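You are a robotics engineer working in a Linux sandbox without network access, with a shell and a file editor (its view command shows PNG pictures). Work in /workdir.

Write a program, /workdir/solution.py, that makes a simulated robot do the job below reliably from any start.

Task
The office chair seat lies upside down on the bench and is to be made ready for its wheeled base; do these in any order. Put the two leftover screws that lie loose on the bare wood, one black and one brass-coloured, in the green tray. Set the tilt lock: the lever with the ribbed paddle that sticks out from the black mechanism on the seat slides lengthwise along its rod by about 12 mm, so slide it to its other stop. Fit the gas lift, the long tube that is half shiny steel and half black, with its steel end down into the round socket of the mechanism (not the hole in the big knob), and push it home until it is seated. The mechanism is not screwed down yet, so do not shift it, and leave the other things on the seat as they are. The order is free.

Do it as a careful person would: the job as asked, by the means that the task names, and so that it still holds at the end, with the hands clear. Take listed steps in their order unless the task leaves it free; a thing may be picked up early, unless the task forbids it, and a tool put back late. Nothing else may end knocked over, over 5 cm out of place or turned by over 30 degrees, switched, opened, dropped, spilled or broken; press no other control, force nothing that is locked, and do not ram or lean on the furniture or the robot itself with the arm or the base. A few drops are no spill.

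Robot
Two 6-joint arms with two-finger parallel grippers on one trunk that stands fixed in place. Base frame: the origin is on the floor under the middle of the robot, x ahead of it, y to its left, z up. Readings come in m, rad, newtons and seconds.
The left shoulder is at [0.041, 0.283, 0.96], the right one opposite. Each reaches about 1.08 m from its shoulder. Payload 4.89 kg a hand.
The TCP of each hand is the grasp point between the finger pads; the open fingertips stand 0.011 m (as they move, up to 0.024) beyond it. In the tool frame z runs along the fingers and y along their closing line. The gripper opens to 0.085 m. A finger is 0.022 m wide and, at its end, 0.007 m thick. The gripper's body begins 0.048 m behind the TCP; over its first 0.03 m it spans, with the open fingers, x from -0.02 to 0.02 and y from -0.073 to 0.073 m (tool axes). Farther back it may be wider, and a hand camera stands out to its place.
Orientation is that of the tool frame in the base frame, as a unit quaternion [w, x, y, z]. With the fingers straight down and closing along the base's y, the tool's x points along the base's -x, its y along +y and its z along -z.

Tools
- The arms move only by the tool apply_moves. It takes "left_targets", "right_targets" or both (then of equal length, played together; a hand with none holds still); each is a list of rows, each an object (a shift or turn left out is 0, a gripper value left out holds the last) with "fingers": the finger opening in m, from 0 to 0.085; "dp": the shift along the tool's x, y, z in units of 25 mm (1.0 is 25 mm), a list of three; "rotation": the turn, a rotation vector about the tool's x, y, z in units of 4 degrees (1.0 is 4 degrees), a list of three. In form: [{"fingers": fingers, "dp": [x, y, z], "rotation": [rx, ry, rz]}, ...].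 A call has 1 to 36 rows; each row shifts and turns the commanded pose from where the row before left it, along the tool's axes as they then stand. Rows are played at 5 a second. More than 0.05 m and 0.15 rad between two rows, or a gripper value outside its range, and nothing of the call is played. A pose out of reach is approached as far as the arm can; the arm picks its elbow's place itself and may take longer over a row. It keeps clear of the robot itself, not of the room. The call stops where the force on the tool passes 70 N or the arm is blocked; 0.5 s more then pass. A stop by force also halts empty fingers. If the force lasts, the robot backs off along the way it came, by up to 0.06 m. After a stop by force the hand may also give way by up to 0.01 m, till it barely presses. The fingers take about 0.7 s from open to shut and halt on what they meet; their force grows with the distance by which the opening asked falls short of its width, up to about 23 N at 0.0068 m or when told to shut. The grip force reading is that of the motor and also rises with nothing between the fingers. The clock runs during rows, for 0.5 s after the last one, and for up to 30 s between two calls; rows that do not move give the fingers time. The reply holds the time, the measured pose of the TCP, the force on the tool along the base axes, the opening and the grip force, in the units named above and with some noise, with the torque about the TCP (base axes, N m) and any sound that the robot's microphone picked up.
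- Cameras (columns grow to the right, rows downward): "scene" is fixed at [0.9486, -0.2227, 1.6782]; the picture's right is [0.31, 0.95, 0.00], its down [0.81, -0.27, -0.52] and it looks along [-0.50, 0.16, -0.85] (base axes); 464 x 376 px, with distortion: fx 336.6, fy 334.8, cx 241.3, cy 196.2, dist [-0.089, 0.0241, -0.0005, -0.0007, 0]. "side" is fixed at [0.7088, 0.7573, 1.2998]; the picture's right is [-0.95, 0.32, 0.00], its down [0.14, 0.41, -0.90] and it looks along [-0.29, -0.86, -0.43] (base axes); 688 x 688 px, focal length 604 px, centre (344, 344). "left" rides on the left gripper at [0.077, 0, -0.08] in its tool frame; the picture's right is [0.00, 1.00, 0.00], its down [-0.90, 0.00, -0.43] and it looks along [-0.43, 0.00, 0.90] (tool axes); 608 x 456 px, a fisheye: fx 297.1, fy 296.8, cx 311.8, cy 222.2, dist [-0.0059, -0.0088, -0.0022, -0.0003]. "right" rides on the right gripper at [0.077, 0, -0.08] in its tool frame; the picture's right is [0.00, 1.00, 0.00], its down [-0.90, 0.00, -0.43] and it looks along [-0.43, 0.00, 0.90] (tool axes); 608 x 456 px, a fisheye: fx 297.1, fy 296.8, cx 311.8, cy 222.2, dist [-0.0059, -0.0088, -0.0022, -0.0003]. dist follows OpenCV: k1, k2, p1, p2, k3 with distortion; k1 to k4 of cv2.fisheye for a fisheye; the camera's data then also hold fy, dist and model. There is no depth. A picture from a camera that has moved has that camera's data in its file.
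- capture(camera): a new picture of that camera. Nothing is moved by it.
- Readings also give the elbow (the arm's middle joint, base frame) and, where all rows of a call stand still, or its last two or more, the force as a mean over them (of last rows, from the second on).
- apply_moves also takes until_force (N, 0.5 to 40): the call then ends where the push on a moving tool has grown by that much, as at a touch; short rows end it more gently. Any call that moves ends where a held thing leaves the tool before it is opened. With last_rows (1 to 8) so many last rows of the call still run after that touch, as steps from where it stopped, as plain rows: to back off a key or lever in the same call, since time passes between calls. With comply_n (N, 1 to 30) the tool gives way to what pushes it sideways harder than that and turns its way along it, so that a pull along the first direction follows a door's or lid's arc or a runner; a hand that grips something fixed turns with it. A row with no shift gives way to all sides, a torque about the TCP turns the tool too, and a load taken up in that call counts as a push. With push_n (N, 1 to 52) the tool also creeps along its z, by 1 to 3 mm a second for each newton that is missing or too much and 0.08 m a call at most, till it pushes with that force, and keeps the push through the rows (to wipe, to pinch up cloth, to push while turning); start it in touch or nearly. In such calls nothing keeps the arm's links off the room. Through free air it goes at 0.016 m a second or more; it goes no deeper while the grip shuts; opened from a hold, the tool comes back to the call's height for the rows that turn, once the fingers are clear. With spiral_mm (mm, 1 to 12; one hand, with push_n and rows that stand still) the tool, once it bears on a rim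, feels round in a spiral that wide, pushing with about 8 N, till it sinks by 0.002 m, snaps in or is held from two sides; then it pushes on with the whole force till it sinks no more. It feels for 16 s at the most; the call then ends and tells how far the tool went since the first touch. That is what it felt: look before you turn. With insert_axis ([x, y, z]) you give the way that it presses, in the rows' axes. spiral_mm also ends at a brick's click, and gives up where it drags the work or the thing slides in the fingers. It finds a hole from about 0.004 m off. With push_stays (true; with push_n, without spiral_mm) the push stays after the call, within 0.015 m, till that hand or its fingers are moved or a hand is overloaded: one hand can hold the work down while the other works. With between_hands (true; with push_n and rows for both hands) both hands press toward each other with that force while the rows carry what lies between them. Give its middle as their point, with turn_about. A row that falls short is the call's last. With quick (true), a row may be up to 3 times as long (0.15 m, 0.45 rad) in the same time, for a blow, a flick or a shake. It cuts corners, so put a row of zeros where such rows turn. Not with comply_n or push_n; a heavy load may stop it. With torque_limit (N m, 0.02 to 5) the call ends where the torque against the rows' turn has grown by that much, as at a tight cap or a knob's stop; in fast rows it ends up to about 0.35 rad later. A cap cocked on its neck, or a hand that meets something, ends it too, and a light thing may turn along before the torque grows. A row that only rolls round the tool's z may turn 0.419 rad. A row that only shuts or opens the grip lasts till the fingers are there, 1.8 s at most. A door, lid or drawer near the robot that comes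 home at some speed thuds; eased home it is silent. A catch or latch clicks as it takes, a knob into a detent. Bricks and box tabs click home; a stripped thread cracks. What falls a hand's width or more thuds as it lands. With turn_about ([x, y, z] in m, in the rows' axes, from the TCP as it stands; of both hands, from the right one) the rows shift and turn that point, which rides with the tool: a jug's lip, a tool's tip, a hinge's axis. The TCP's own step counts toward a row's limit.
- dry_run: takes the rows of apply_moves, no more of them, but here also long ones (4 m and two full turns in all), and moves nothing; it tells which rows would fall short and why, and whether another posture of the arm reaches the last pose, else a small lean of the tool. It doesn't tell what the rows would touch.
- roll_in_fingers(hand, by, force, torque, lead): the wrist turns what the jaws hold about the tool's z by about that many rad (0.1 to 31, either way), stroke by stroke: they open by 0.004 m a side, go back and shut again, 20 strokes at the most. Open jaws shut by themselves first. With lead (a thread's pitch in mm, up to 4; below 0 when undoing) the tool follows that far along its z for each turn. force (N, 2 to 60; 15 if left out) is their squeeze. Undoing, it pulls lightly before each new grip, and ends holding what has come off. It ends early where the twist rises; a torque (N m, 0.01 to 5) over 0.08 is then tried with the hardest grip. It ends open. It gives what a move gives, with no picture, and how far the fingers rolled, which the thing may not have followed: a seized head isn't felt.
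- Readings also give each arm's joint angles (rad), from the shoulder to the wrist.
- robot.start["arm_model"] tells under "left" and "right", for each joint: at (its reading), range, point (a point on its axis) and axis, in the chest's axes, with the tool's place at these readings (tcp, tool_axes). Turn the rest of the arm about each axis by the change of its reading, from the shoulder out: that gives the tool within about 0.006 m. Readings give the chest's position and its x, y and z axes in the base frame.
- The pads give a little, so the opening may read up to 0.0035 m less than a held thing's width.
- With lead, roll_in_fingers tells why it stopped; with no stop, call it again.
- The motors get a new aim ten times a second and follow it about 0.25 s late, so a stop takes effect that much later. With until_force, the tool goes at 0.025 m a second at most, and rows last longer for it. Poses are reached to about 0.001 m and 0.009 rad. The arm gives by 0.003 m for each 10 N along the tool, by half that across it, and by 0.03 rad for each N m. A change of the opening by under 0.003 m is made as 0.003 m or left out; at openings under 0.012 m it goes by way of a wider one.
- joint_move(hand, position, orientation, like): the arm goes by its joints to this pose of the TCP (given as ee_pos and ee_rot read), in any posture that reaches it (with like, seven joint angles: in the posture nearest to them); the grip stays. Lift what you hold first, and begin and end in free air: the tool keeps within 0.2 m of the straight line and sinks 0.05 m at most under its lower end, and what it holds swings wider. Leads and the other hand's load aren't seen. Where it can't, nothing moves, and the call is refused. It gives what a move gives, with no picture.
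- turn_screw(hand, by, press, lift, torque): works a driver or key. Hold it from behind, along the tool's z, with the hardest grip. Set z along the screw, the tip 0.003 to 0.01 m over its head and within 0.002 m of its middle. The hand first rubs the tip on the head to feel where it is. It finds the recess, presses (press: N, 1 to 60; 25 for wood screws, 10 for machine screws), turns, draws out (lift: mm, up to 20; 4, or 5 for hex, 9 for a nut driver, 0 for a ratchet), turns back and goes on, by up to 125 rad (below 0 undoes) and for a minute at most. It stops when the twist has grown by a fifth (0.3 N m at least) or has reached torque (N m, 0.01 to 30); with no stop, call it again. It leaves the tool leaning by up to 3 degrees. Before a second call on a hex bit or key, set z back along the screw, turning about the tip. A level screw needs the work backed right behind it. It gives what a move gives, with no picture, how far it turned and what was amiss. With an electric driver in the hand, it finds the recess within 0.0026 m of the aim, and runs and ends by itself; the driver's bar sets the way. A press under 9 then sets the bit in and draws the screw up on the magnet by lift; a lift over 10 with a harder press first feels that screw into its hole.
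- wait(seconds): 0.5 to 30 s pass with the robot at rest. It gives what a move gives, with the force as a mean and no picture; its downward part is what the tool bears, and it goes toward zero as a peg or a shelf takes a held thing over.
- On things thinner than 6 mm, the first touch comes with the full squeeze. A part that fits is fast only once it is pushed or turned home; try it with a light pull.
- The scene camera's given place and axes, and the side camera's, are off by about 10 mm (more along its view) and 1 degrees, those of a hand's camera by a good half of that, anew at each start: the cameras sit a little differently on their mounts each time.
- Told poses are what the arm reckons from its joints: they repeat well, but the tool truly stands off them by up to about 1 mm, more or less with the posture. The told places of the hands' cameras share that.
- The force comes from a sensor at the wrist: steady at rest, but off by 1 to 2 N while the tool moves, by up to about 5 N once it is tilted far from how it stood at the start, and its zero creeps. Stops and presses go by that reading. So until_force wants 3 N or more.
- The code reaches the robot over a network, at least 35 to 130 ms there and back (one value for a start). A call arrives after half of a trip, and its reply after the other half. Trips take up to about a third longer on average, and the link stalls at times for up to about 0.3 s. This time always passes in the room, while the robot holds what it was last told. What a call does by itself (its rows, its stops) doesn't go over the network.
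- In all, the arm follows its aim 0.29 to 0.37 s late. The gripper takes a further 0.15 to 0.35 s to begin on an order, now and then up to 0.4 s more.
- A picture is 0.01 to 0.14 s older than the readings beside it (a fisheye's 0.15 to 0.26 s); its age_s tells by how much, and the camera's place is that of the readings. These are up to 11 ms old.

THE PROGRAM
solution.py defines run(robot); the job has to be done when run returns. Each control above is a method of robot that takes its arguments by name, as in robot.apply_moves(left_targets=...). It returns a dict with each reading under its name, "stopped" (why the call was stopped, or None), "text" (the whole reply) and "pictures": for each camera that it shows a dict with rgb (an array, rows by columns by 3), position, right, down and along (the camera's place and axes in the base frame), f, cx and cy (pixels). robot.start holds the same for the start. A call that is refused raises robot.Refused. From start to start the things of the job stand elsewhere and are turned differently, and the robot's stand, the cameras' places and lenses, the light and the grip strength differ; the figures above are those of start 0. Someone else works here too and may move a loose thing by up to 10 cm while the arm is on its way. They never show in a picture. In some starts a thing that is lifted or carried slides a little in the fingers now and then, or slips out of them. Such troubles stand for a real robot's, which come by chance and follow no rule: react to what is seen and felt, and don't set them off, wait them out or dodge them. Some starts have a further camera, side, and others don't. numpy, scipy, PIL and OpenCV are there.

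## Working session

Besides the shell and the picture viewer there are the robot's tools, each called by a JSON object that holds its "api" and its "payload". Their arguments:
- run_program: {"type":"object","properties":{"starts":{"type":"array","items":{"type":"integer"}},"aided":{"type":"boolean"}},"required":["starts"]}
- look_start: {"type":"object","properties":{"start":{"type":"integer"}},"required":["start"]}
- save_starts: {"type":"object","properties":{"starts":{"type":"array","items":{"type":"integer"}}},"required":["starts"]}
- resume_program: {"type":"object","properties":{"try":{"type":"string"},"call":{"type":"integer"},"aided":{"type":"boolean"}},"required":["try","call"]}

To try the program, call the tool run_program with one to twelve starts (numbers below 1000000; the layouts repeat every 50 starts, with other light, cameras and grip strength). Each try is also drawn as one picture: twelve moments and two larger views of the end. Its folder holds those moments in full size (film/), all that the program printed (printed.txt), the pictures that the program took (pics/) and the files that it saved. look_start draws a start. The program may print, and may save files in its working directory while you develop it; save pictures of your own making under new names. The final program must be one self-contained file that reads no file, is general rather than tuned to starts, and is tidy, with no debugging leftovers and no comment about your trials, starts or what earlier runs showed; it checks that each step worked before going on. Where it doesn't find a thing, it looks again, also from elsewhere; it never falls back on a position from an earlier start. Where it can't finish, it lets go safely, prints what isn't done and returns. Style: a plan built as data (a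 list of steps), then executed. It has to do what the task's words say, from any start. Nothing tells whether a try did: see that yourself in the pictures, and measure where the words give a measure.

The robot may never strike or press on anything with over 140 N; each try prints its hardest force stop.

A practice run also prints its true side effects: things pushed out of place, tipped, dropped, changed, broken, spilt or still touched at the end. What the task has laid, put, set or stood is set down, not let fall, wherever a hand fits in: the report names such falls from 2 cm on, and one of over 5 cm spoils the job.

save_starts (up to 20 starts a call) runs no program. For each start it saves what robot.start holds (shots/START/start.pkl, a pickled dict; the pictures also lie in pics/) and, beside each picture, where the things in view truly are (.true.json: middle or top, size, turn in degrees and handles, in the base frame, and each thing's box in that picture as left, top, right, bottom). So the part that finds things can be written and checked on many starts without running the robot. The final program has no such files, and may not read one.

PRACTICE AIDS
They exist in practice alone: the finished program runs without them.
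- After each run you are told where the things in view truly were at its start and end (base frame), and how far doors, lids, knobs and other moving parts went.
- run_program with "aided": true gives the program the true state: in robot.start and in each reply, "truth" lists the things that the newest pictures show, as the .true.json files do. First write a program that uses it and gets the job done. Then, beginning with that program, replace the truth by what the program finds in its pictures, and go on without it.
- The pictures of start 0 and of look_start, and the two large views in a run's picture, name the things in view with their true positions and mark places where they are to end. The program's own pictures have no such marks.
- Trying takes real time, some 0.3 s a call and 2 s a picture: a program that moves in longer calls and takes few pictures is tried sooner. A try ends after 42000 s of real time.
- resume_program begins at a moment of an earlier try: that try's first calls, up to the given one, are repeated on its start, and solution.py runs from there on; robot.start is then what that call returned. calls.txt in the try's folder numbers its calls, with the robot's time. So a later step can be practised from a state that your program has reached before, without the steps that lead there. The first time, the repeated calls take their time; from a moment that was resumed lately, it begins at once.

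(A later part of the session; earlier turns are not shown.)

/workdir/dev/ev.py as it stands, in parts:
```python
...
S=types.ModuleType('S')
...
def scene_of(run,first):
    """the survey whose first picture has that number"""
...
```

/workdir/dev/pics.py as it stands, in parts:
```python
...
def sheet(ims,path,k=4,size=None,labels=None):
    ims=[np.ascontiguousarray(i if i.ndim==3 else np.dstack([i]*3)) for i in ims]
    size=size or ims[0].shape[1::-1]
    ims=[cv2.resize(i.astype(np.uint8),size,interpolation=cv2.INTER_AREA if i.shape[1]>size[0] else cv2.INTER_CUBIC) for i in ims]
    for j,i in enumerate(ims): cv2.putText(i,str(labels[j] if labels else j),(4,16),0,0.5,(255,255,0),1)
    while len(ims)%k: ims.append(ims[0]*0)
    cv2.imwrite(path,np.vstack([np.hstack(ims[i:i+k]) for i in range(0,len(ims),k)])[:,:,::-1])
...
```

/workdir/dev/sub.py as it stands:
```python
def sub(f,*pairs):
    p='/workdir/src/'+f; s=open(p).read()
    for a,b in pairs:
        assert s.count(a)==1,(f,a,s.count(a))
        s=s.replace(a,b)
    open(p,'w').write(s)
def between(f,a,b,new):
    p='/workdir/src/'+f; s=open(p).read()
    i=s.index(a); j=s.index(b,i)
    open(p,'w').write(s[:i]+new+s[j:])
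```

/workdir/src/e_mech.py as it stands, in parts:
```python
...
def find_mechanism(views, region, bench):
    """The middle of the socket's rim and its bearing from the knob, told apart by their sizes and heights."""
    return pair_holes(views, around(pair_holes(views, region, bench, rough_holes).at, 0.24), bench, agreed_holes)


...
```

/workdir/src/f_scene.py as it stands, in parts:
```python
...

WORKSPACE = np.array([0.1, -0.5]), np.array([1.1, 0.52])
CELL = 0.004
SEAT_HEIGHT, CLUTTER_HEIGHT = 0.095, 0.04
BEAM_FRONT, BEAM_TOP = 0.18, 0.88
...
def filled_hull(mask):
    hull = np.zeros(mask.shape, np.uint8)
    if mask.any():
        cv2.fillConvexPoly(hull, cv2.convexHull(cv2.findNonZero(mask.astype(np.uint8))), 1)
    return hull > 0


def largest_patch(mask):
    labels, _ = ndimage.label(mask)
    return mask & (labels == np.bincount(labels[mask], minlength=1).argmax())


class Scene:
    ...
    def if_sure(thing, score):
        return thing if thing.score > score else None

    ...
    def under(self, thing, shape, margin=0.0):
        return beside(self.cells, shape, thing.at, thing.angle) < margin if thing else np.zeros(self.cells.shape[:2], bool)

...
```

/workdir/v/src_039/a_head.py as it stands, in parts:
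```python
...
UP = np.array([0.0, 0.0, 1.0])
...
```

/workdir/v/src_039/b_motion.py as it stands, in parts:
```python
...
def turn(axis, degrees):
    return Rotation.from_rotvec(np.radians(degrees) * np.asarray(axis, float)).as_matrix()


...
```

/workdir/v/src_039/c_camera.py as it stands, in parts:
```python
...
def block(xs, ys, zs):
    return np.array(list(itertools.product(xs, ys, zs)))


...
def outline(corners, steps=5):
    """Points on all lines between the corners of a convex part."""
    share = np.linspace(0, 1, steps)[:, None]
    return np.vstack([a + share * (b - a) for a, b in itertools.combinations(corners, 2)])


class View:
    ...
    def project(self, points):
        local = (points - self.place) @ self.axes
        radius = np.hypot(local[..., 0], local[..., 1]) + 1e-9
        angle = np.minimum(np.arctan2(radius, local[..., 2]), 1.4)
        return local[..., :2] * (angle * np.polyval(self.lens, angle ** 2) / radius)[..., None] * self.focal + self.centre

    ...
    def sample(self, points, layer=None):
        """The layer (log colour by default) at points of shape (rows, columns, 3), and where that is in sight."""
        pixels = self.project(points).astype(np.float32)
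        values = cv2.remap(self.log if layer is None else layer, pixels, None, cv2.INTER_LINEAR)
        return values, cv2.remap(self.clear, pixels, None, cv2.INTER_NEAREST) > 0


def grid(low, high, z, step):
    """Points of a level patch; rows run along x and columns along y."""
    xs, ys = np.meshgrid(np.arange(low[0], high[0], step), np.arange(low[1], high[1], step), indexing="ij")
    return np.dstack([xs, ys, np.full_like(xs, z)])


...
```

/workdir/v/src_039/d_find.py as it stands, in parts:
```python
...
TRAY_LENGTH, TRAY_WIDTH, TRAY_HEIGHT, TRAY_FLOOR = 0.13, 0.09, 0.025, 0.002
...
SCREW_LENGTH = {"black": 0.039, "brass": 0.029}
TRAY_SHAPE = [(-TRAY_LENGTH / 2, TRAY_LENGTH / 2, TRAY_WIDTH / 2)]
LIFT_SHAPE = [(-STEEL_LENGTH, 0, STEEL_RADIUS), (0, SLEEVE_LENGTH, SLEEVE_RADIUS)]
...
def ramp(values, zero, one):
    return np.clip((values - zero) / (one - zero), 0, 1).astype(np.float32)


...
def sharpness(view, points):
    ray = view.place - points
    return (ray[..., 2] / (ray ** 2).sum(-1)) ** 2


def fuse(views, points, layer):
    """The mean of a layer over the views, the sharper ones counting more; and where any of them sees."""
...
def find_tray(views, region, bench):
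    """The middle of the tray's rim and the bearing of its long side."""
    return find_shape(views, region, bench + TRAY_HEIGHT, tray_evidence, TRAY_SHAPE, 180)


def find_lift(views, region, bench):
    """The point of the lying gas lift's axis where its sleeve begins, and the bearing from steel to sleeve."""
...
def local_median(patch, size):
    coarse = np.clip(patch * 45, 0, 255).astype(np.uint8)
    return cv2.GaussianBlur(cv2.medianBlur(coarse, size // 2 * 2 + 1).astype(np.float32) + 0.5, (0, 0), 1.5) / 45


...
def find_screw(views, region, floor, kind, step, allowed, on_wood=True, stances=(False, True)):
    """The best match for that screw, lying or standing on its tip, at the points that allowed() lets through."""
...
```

View /workdir/v/a35.png

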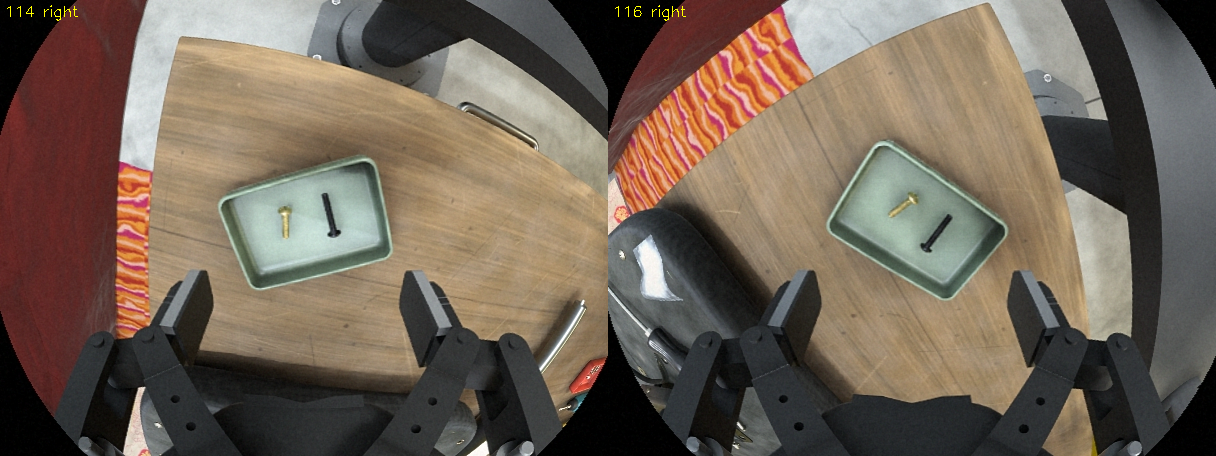

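View /workdir/v/a39.png

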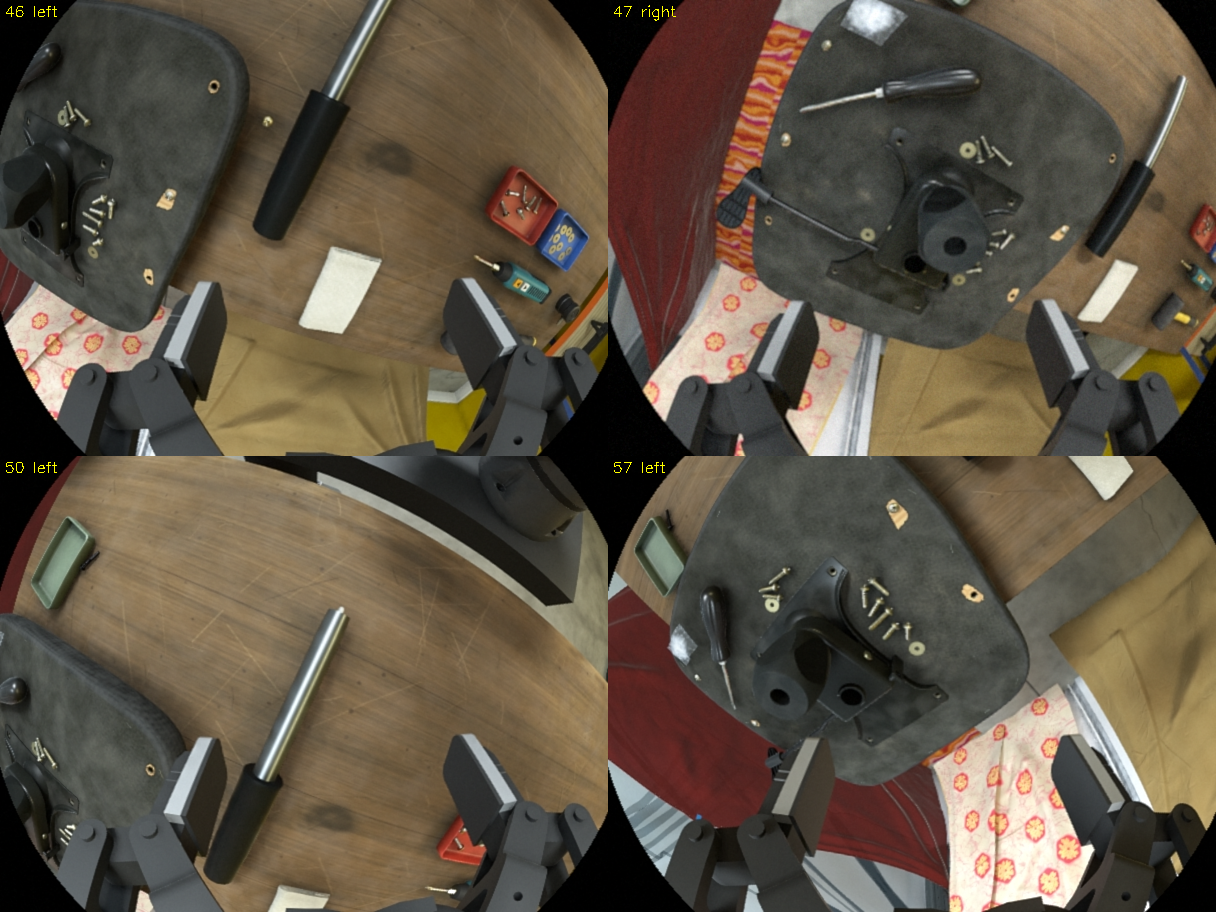

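```bash
cd /workdir && ls runs/040_start35/pics/*.png | xargs -n1 basename | tr '\n' ' ' | sed 's/.png//g'; echo; echo; ls runs/040_start39/pics/*.png | xargs -n1 basename | tr '\n' ' '| sed 's/.png//g'
```

```text
000_left 000_right 000_scene 000_side 002_left 003_right 006_left 007_right 009_left 010_right 013_left 014_right 017_left 018_right 020_left 021_right 027_right 046_left 047_right 050_left 051_right 053_left 054_right 057_left 058_right 061_left 062_right 064_left 065_right 070_right 084_right 091_right 094_right 097_right 107_right 114_right 116_right 124_left 131_left 137_left 138_right 140_left 141_right 144_left 145_right 147_left 148_right 150_left 151_right 154_left 155_right 158_left 159_right 161_left 162_right 164_left 165_right 167_left 168_right 171_left 172_right 174_left 175_right 178_left 179_right 181_left 182_right 184_left 185_right 187_left 188_right 191_left 192_right 194_left 195_right 198_left 199_right 201_left 202_right 204_left 205_right 207_left 208_right 211_left 212_right 214_left 215_right 217_left 218_right 221_left 222_right 224_left 225_right 227_left 228_right 230_left 231_right 233_left 234_right 237_left 238_right 240_left 241_right 243_left 244_right 246_left 247_right 249_left 250_right 253_left 254_right 

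000_left 000_right 000_scene 000_side 002_left 003_right 006_left 007_right 009_left 010_right 013_left 014_right 017_left 018_right 020_left 021_right 027_right 046_left 047_right 050_left 051_right 053_left 054_right 057_left 058_right 061_left 062_right 064_left 065_right 070_left 074_left 075_right 078_left 079_right 081_left 082_right 085_left 086_right 088_left 089_right 092_left 093_right 097_right 099_right 103_left 104_right 106_left 107_right 110_left 111_right 113_left 114_right 116_left 117_right 120_left 121_right 125_right 127_right 131_left 132_right 134_left 135_right 137_left 138_right 141_left 142_right 144_left 145_right 147_left 148_right 153_left 156_left 157_right 160_left 161_right 163_left 164_right 166_left 167_right 169_left 170_right 173_left 174_right 178_right 180_right 183_left 184_right 186_left 187_right 190_left 191_right 193_left 194_right 196_left 197_right 199_left 200_right 205_left 214_left 221_left 223_left 232_left 239_left 241_left 243_left 245_left 247_right 249_right 250_left 258_left 277_right 309_right 313_right 316_right 
```

```bash
cd /workdir && dev/py dev/pics.py 040_start35 131 137 140 144 147 154 && cp v/a.png v/a35.png && dev/py dev/pics.py 040_start39 54 58 62 65 70 97 && cp v/a.png v/a39.png
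```

```text
(no output)
```

View /workdir/v/a35.png

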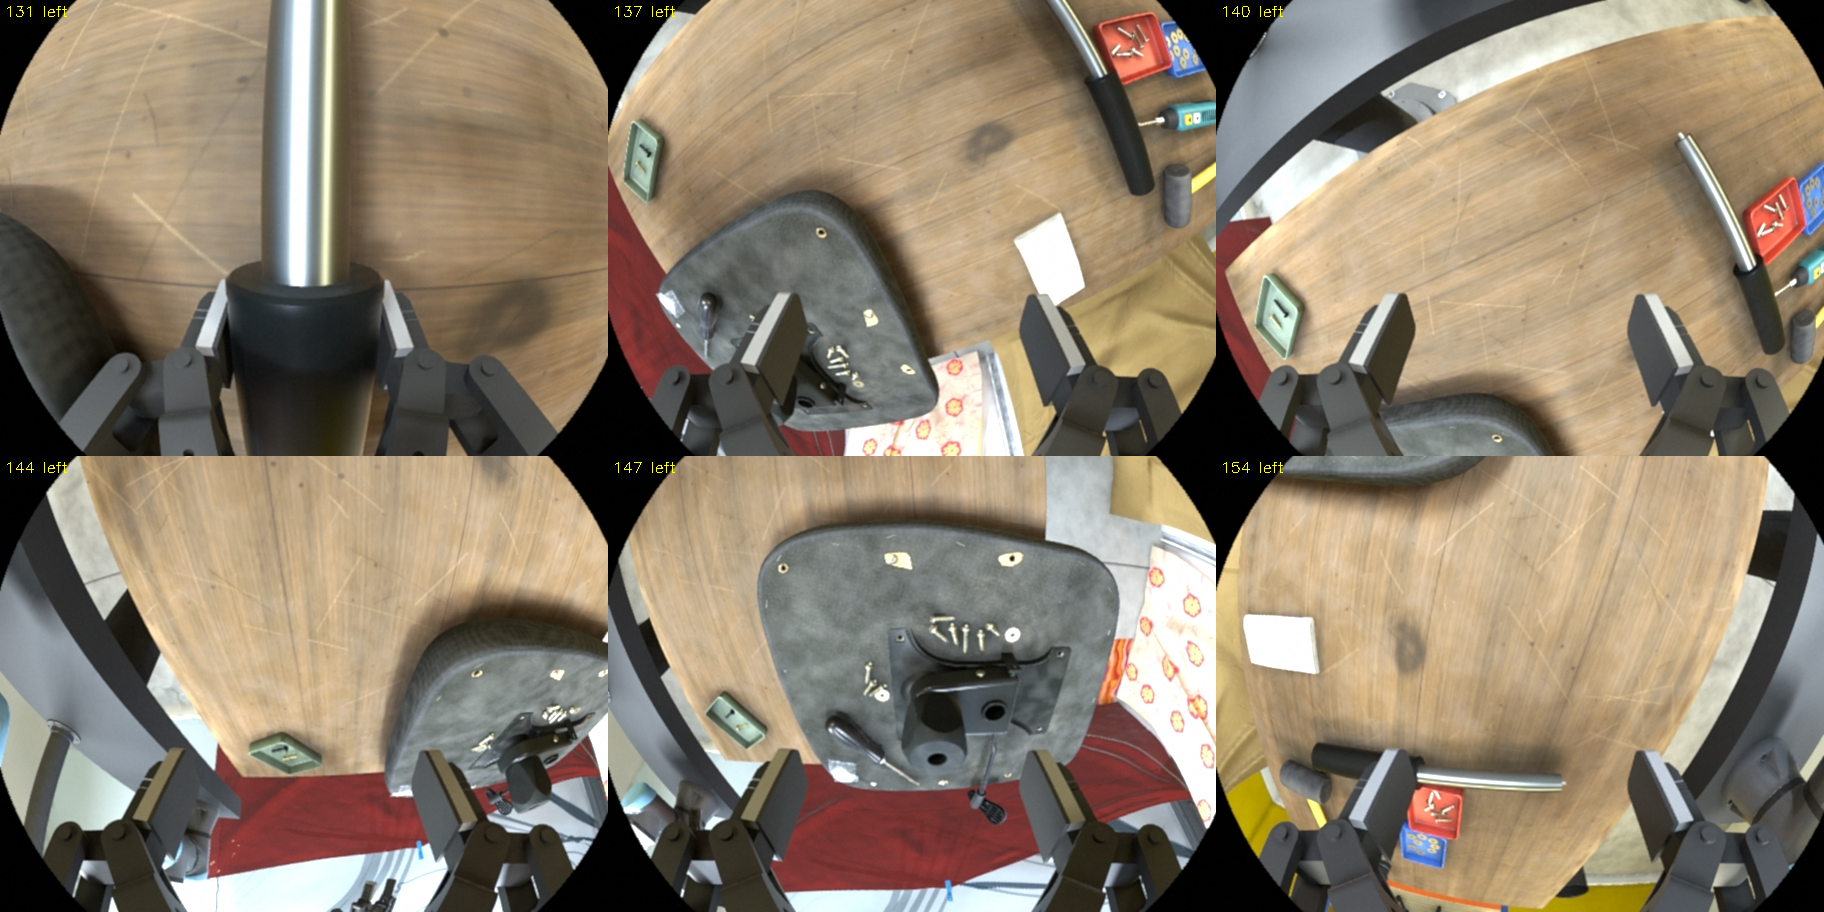

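View /workdir/v/a39.png

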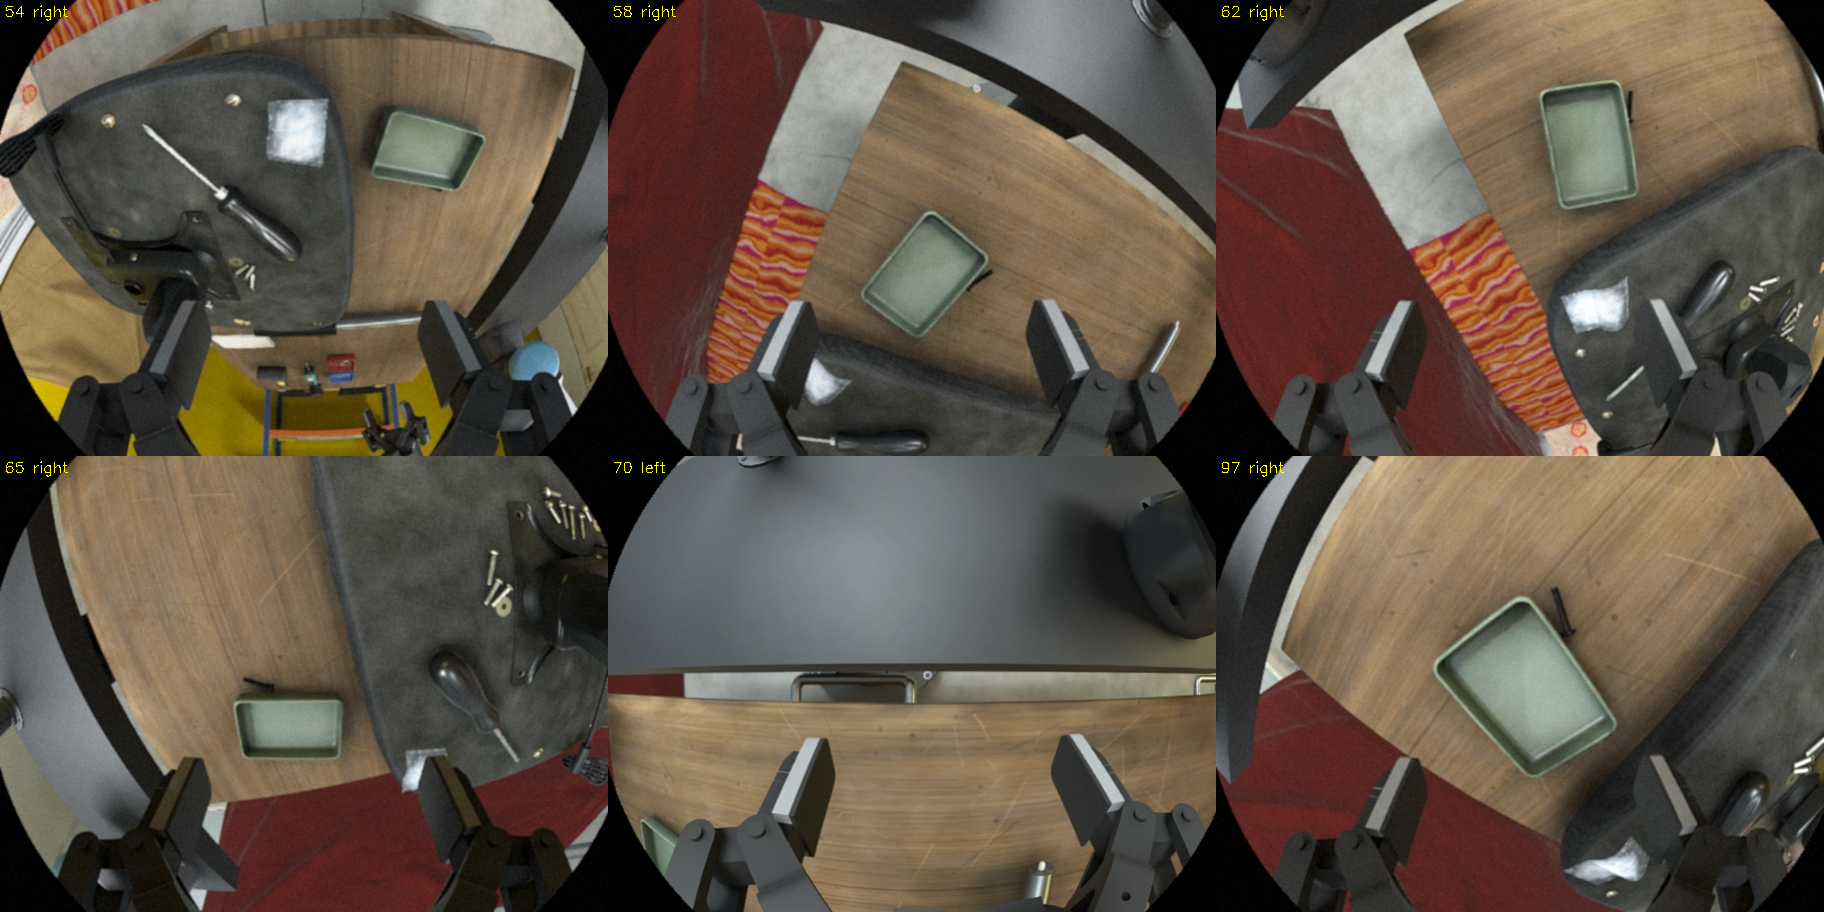

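```bash
cd /workdir && cat > dev/t1.py <<'E'
from ev import *
for first in (46,74,103,131,156,183):
    sc,V=scene_of('040_start39',first)
    reg=sc.cells[sc.bare].min(axis=0),sc.cells[sc.bare].max(axis=0)
    s=S.find_screw(V,reg,sc.bench,'black',0.0015,sc.is_bare)
    print(first,s.at,s.angle,s.upright,round(s.score,2),'tray',sc.tray.at,sc.tray.angle)
S.WORKSPACE=(np.array([0.1,-0.5]),np.array([1.1,1.0]))
ims=[]
for first in (137,158,178):
    t=time.time(); sc,V=scene_of('040_start35',first)
    print(first,sc.lift,sc.tray,sc.mechanism,sc.screws,time.time()-t)
    print('   raw lift',S.find_lift(V,S.WORKSPACE,sc.bench))
    col=np.zeros(sc.cells.shape); w=np.zeros(sc.cells.shape[:2])
    for v in V:
        c,seen=v.sample(sc.cells,v.rgb.astype(np.float32)); k=seen*S.sharpness(v,sc.cells)**2; col+=c*k[...,None]; w+=k
    col/=w[...,None]+1e-9
    m=np.dstack([sc.clutter*255,sc.bare*160,sc.seat*255])
    ims+= [col,m]
sheet(ims,'/workdir/v/a.png',2,(750,500))
E
dev/py dev/t1.py
```

```text
46 [0.208  0.1695 0.7867] 0 True 0.39 tray [ 0.418  -0.161   0.7757] 165.8
74 [0.2065 0.193  0.7861] 0 True 0.24 tray [ 0.418  -0.161   0.7751] 165.0
103 [0.209  0.051  0.7865] 0 True 0.35 tray [ 0.418  -0.161   0.7755] 165.8
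131 [0.208  0.171  0.7861] 0 True 0.42 tray [ 0.418  -0.161   0.7751] 165.8
156 [0.2065 0.193  0.7864] 0 True 0.27 tray [ 0.418  -0.161   0.7754] 165.0
183 [0.209  0.0525 0.7859] 0 True 0.33 tray [ 0.418  -0.161   0.7749] 165.8
137 Thing(at=array([0.5871, 0.542 , 0.7757]), angle=np.float64(11.599999999999998), score=np.float32(0.6369191)) Thing(at=array([ 0.375 , -0.1435,  0.7757]), angle=np.float64(120.8), score=np.float32(0.84839505)) Thing(at=array([ 0.868 , -0.053 ,  0.8787]), angle=np.float64(-4.0), score=np.float32(0.9189025)) {'black': None, 'brass': Screw(at=array([0.6755, 0.634 , 0.7767]), angle=0, upright=True, score=np.float32(0.6202586))} 17.248708724975586
   raw lift Thing(at=array([0.5871, 0.542 , 0.7757]), angle=np.float64(11.599999999999998), score=np.float32(0.6369191))
158 Thing(at=array([0.588 , 0.5402, 0.7753]), angle=np.float64(10.0), score=np.float32(0.5654948)) Thing(at=array([ 0.375 , -0.1435,  0.7753]), angle=np.float64(120.8), score=np.float32(0.8522866)) Thing(at=array([ 0.868 , -0.053 ,  0.8783]), angle=np.float64(-4.0), score=np.float32(0.9233791)) {'black': None, 'brass': Screw(at=array([0.6765, 0.636 , 0.7763]), angle=0, upright=True, score=np.float32(0.514274))} 15.804129362106323
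   raw lift Thing(at=array([0.588 , 0.5402, 0.7753]), angle=np.float64(10.0), score=np.float32(0.5654948))
178 Thing(at=array([0.5885, 0.5369, 0.7756]), angle=np.float64(8.399999999999999), score=np.float32(0.5383065)) Thing(at=array([ 0.375 , -0.1435,  0.7756]), angle=np.float64(120.8), score=np.float32(0.8500559)) Thing(at=array([ 0.868 , -0.0545,  0.8786]), angle=np.float64(-4.0), score=np.float32(0.90097666)) {'black': None, 'brass': Screw(at=array([0.675 , 0.6345, 0.7766]), angle=0, upright=True, score=np.float32(0.7139979))} 16.34108829498291
   raw lift Thing(at=array([0.5885, 0.5369, 0.7756]), angle=np.float64(8.399999999999999), score=np.float32(0.5383065))
```

View /workdir/v/a.png

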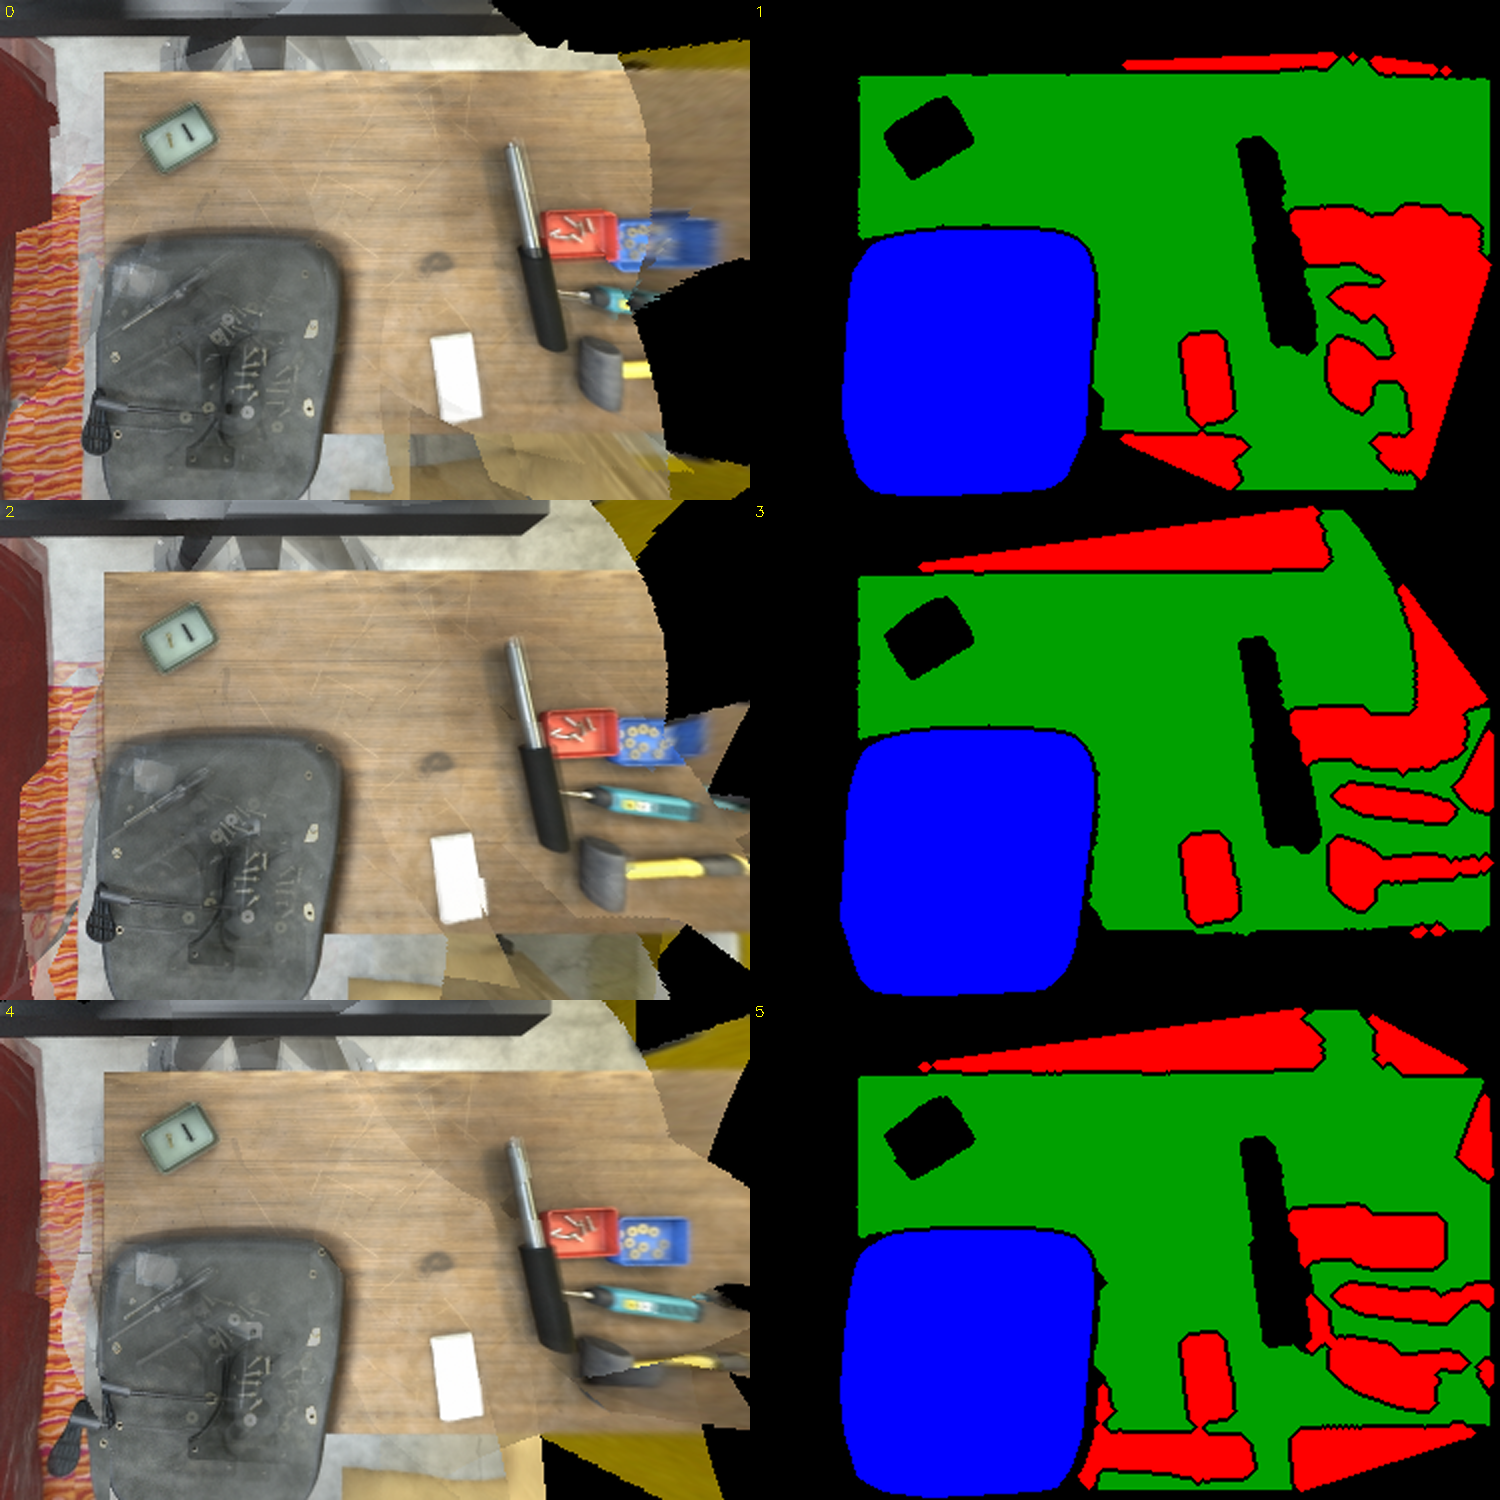

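```bash
cd /workdir && cp -r src v/src_040 && grep -n "log(" src/*.py | cut -c1-170 && cat dev/build.py && sed -n '/^def local_median/,$p' src/d_find.py && sed -n '/^class Scene/,/def find_seat/p' src/f_scene.py
```

```text
src/b_motion.py:100:            log(*[line for line in self.reply["text"].splitlines() if line.startswith("heard")], only=True)
src/b_motion.py:102:                log("stopped:", self.reply["stopped"], self.reply["time"], self.place("left"), self.place("right"), self.width("left"), self.width("ri
src/c_camera.py:44:        self.log = np.log(self.rgb.astype(np.float32) + 6)
src/g_job.py:60:        log("scene", bench, self.scene.tray, self.scene.lift, self.scene.mechanism, self.scene.screws)
src/g_job.py:175:        log("close", kind, hand, yaw, lean, seen, (seen.at - screw.at) * 1000)
src/g_job.py:186:            log("touch", (self.arms.place(hand) - pose[0]) * 1000, self.arms.force(hand))
src/g_job.py:191:        log("gripped", self.arms.width(hand), (place - pose[0]) * 1000, self.arms.force(hand))
src/g_job.py:228:            log("tray", tray, (tray.at - scene.tray.at) * 1000, "release", pose[0], yaw_of(pose[1]), pose[1][2, 2], len(path))
src/g_job.py:237:        log("lowered", (self.arms.place(hand) - pose[0]) * 1000, self.arms.width(hand))
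src/g_job.py:256:        log("in tray", kind, tray, screw)
src/h_lift.py:49:        log("held", slid, score)
src/h_lift.py:100:                log("way", path[-1][0], yaw_of(path[-1][1]))
src/h_lift.py:127:        log("lift close", lift, (lift.at - scene.lift.at) * 1000, pose[0])
src/h_lift.py:141:        log("drag", drag)
src/h_lift.py:149:        log("dragged", (self.arms.place("left") - pose[0]) * 1000, self.arms.width("left"), self.arms.force("left"))
src/h_lift.py:184:        log("tube", (tip - self.tip_place()) * 1000, axis, score, [((rim.at - self.mechanism.at) * 1000, rim.score) for rim in rims])
src/h_lift.py:191:        log("socket", socket, "tip", tip)
src/h_lift.py:208:            log("miss", miss * 1000)
src/h_lift.py:214:        log("entered", offset, (self.tip_place() - self.mechanism.at) * 1000, self.push())
src/h_lift.py:229:            log("press", step, self.push(), self.depth())
src/h_lift.py:242:        log("steel", self.arms.width("right"), self.arms.force("right") - unloaded, self.arms.force("left"))
src/h_lift.py:248:                log("push", self.push(), self.arms.force("right") - unloaded, self.depth())
src/h_lift.py:254:        log("pulled", self.push(), self.depth())
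src/h_lift.py:270:        log("lever", lever, (lever.at - halfway) * 1000)
src/h_lift.py:288:        log("rod", self.arms.width("right"), (gripped - place) * 1000, self.arms.force("right") - unloaded)
src/h_lift.py:292:            log("slide", round(gone * 1000, 1), round(force, 1), self.arms.force("right") - unloaded, self.arms.force("left"))
src/h_lift.py:321:        log("standing", axis, score)
src/i_plan.py:25:            log("==", step.what)
src/i_plan.py:30:            log("TROUBLE", type(mishap).__name__, mishap)
"""dev/build.py [final]: src/*.py -> solution.py (dev version with log(), or the stripped final one)"""
import glob,re,sys,ast
s=''.join(open(f).read() for f in sorted(glob.glob('/workdir/src/*.py')))
if 'final' in sys.argv:
    s=re.sub(r'^ *log\(.*\)\n','',s,flags=re.M)
    assert not re.search(r'(?<![.\w])log\(',s)
else:
    s+=open('/workdir/dev/logdefs.txt').read()
ast.parse(s)
open('/workdir/solution.py','w').write(s)
print(len(s.splitlines()),'lines')
def local_median(patch, size):
    coarse = np.clip(patch * 45, 0, 255).astype(np.uint8)
    return cv2.GaussianBlur(cv2.medianBlur(coarse, size // 2 * 2 + 1).astype(np.float32) + 0.5, (0, 0), 1.5) / 45


def specks(views, points, on_wood):
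    """How much darker, brighter and yellower than its surroundings each point looks, over the views."""
    step = points[1, 0, 0] - points[0, 0, 0]
    size = int(0.026 / step)
    marks = np.zeros((3,) + points.shape[:2])
    weight, offered, witnesses = np.zeros_like(marks)
    for view in views:
        colour, seen = view.sample(points)
        if not seen.any():
            continue
        red, green, blue = cv2.split(cv2.GaussianBlur(colour, (0, 0), 0.0008 / step))
        tint = 2.5 + (4 * (green - 0.3 * red - 0.7 * blue) if on_wood else 3 * (red - 0.5 * green - 0.5 * blue))
        light, tint = green - local_median(green, size), tint - local_median(tint, size)
        usable = seen * (ramp(cv2.blur(view.sample(points, view.wood)[0], (size, size)), 0.55, 0.75) if on_wood else 1)
        sharp = sharpness(view, points)
        marks += usable * sharp * np.array([ramp(light, -0.3, -0.8), ramp(light, 0.1, 0.35), ramp(tint, 0.1, 0.35)])
        weight += usable * sharp
        offered += seen * sharp
        witnesses += usable
    trust = ramp(weight / np.maximum(offered, 1e-9), 0.15, 0.35) * ramp(witnesses, 0, min(len(views), 3))
    return marks / np.maximum(weight, 1e-9) * trust


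def find_screw(views, region, floor, kind, step, allowed, on_wood=True, stances=(False, True)):
    """The best match for that screw, lying or standing on its tip, at the points that allowed() lets through."""
    half = SCREW_LENGTH[kind] / 2
    found = []
    for upright in stances:
        points = grid(*region, floor + (2 * half - 0.003 if upright else 0.005), step)
        dark, bright, yellow = specks(views, points, on_wood)
        brassy = yellow if not on_wood else bright if upright else np.maximum(bright, yellow)
        evidence = dark if kind == "black" else brassy
        boxes, angles = ([(-0.0045, 0.0045, 0.0045)], [0]) if upright else ([(-half, half, 0.003)], np.arange(0, 180, 6.0))
        fit = fit_shape(2 * evidence * allowed(points), points, boxes, angles, band=0.007)
        found.append(Screw(fit.at, fit.angle, upright, fit.score))
    return max(found, key=lambda screw: screw.score)


class Scene:
    """Where everything is, as a set of views from all around shows it; what they do not show is None."""

    def __init__(self, views, bench):
        self.bench = bench
        self.cells = grid(*WORKSPACE, bench, CELL)
        self.tray = self.if_sure(find_tray(views, WORKSPACE, bench), 0.35)
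        self.lift = self.if_sure(find_lift(views, WORKSPACE, bench), 0.52)
        self.mechanism = self.if_sure(find_mechanism(views, WORKSPACE, bench), 0.74)
        wood = largest_patch(ndimage.binary_opening(fuse(views, self.cells, "wood")[0] > 0.7, iterations=3))
        wood = ndimage.binary_closing(wood, iterations=3)
        self.seat = self.find_seat(views)
        taken = self.seat | self.under(self.tray, TRAY_SHAPE, 0.004) | self.under(self.lift, LIFT_SHAPE, 0.008)
        self.bare = ndimage.binary_erosion(wood & ~taken, iterations=2)
        self.clutter = ndimage.binary_opening(filled_hull(wood) & ~wood & ~ndimage.binary_dilation(taken, iterations=6), iterations=2)
        region = self.cells[self.bare].min(axis=0), self.cells[self.bare].max(axis=0)
        self.screws = {kind: self.if_sure(find_screw(views, region, bench, kind, 0.0015, self.is_bare), 0.38) for kind in SCREW_LENGTH}

    @staticmethod
    def if_sure(thing, score):
        return thing if thing.score > score else None

    def find_seat(self, views):
```

```bash
cd /workdir && cat > dev/e1.py <<'E'
from sub import *
between('d_find.py','def specks(','def find_screw(','''def silhouette(view, tray):
    """A layer that marks the pixels which show the tray."""
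    layer = np.zeros(view.clear.shape, np.float32)
    if tray:
        corners = block(*(np.array([-1, 1]) * (side / 2 + 0.002) for side in (TRAY_LENGTH, TRAY_WIDTH)), [-TRAY_HEIGHT, 0.001])
        cv2.fillConvexPoly(layer, cv2.convexHull(view.project(tray.at + outline(corners) @ turn(UP, tray.angle).T).astype(np.int32)), 1)
    return layer


def stand_out(patch, size, hidden, plain):
    """How far the patch lies above its local median; where it is hidden, the plain parts nearby stand in for it."""
    nearby = cv2.blur(patch * plain, (2 * size,) * 2) / (cv2.blur(plain, (2 * size,) * 2) + 1e-6)
    coarse = np.clip(np.where(hidden > 0, nearby, patch) * 45, 0, 255).astype(np.uint8)
    return patch - cv2.GaussianBlur(cv2.medianBlur(coarse, size // 2 * 2 + 1).astype(np.float32) + 0.5, (0, 0), 1.5) / 45


def specks(views, points, on_wood, tray):
    """How much darker, brighter and yellower than its surroundings each point looks, over the views that the tray does not block."""
    step = points[1, 0, 0] - points[0, 0, 0]
    size = int(0.026 / step)
    marks = np.zeros((3,) + points.shape[:2])
    weight, offered, witnesses = np.zeros_like(marks)
    for view in views:
        colour, seen = view.sample(points)
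        if not seen.any():
            continue
        wood, hidden = (view.sample(points, layer)[0] for layer in (view.wood, silhouette(view, tray)))
        seen = seen & (hidden == 0)
        red, green, blue = cv2.split(cv2.GaussianBlur(colour, (0, 0), 0.0008 / step))
        tint = 2.5 + (4 * (green - 0.3 * red - 0.7 * blue) if on_wood else 3 * (red - 0.5 * green - 0.5 * blue))
        light, tint = (stand_out(patch, size, hidden, wood * seen) for patch in (green, tint))
        usable = seen * (ramp(cv2.blur(np.maximum(wood, hidden), (size, size)), 0.55, 0.75) if on_wood else 1)
        sharp = sharpness(view, points)
        marks += usable * sharp * np.array([ramp(light, -0.3, -0.8), ramp(light, 0.1, 0.35), ramp(tint, 0.1, 0.35)])
        weight += usable * sharp
        offered += seen * sharp
        witnesses += usable
    trust = ramp(weight / np.maximum(offered, 1e-9), 0.15, 0.35) * ramp(witnesses, 0, min(len(views), 3))
    return marks / np.maximum(weight, 1e-9) * trust


''')
between('d_find.py','def local_median(','def silhouette(','')
sub('d_find.py',('allowed, on_wood=True, stances=(False, True)):','allowed, tray=None, on_wood=True, stances=(False, True)):'),
 ('specks(views, points, on_wood)\n        brassy','specks(views, points, on_wood, tray)\n        brassy'))
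between('f_scene.py','        self.cells = grid(*WORKSPACE','    @staticmethod\n    def if_sure','''        self.cells = grid(*IN_REACH, bench, CELL)
        self.tray = self.if_sure(find_tray(views, WORKSPACE, bench), 0.35)
        self.lift = self.if_sure(find_lift(views, IN_REACH, bench), 0.52)
        self.mechanism = self.if_sure(find_mechanism(views, WORKSPACE, bench), 0.74)
        self.seat = self.find_seat(views)
        wood = self.find_wood(views)
        taken = self.seat | self.under(self.lift, LIFT_SHAPE, 0.008)
        self.bare = ndimage.binary_erosion(wood & ~taken, iterations=2) & ~self.under(self.tray, TRAY_SHAPE)
        self.clutter = ndimage.binary_opening(filled_hull(wood) & ~wood & ~ndimage.binary_dilation(taken, iterations=6), iterations=2)
        region = self.cells[self.bare].min(axis=0)[:2], np.minimum(self.cells[self.bare].max(axis=0)[:2], WORKSPACE[1])
        self.screws = {kind: self.if_sure(find_screw(views, region, bench, kind, 0.0015, self.is_bare, self.tray), 0.38)
                       for kind in SCREW_LENGTH}

''')
sub('f_scene.py',('    def find_seat(self, views):','''    def find_wood(self, views):
        """The cells that several views show as the bench's wood, and those that the tray hides from them."""
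        witnesses = sum(view.sample(self.cells)[1] for view in views)
        wood = largest_patch(ndimage.binary_opening((fuse(views, self.cells, "wood")[0] > 0.7) & (witnesses > 2), iterations=3))
        return ndimage.binary_closing(wood, iterations=3) | (self.under(self.tray, TRAY_SHAPE, 0.028) & filled_hull(wood))

    def find_seat(self, views):'''),
 ('WORKSPACE = np.array([0.1, -0.5]), np.array([1.1, 0.52])\n','WORKSPACE = np.array([0.1, -0.5]), np.array([1.1, 0.52])\nIN_REACH = WORKSPACE[0], np.array([1.1, 0.8])\n'))
E
dev/py dev/e1.py && cat > dev/t2.py <<'E'
from ev import *
import multiprocessing as mp
def one(a):
    run,first=a
    cv2.setNumThreads(1)
    t=time.time(); sc,V=scene_of(run,first)
    col=np.zeros(sc.cells.shape); w=np.zeros(sc.cells.shape[:2])
    for v in V:
        c,seen=v.sample(sc.cells,v.rgb.astype(np.float32)); k=seen*S.sharpness(v,sc.cells)**2; col+=c*k[...,None]; w+=k
    col/=w[...,None]+1e-9
    m=np.dstack([sc.clutter*255,sc.bare*160,sc.seat*255])
    return f"{run} {first} {time.time()-t:.0f}s "+' '.join(f"{k}: {s.at} {s.angle} {s.upright} {s.score:.2f}" if s else f'{k}: None' for k,s in sc.screws.items())+(f" lift {sc.lift.at} {sc.lift.angle:.1f} {sc.lift.score:.2f}" if sc.lift else ' no lift'),0.5*col+0.5*m
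if __name__=='__main__':
    J=[('040_start39',f) for f in (46,74,103,131,156,183)]+[('040_start35',f) for f in (137,158,178)]
    with mp.Pool(4) as p: R=p.map(one,J)
    for r in R: print(r[0])
    sheet([r[1] for r in R],'/workdir/v/a.png',3,(487,375))
E
nproc; dev/py dev/t2.py
```

```text
2
040_start39 46 33s black: [ 0.397  -0.096   0.7557] 150.0 False 0.58 brass: None lift [0.5405 0.2645 0.7757] 0.8 0.77
040_start39 74 32s black: [ 0.397  -0.0965  0.7551] 150.0 False 0.61 brass: [0.595  0.211  0.7761] 0 True 0.84 lift [0.5405 0.2645 0.7751] 0.8 0.74
040_start39 103 33s black: [ 0.397  -0.096   0.7555] 150.0 False 0.58 brass: [0.595  0.2115 0.7765] 0 True 0.85 lift [0.5405 0.2645 0.7755] 0.8 0.75
040_start39 131 32s black: [ 0.397  -0.096   0.7551] 150.0 False 0.57 brass: None lift [0.541  0.2645 0.7751] -0.0 0.77
040_start39 156 31s black: [ 0.397  -0.0965  0.7554] 150.0 False 0.59 brass: [0.595  0.211  0.7764] 0 True 0.83 lift [0.5405 0.2645 0.7754] 0.8 0.74
040_start39 183 31s black: [ 0.3985 -0.0975  0.7549] 150.0 False 0.58 brass: [0.595  0.2115 0.7759] 0 True 0.85 lift [0.5405 0.2645 0.7749] 0.8 0.75
040_start35 137 30s black: None brass: None lift [0.5871 0.542  0.7757] 11.6 0.64
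040_start35 158 30s black: None brass: None lift [0.588  0.5402 0.7753] 10.0 0.57
040_start35 178 13s black: None brass: None lift [0.5885 0.5369 0.7756] 8.4 0.54
```

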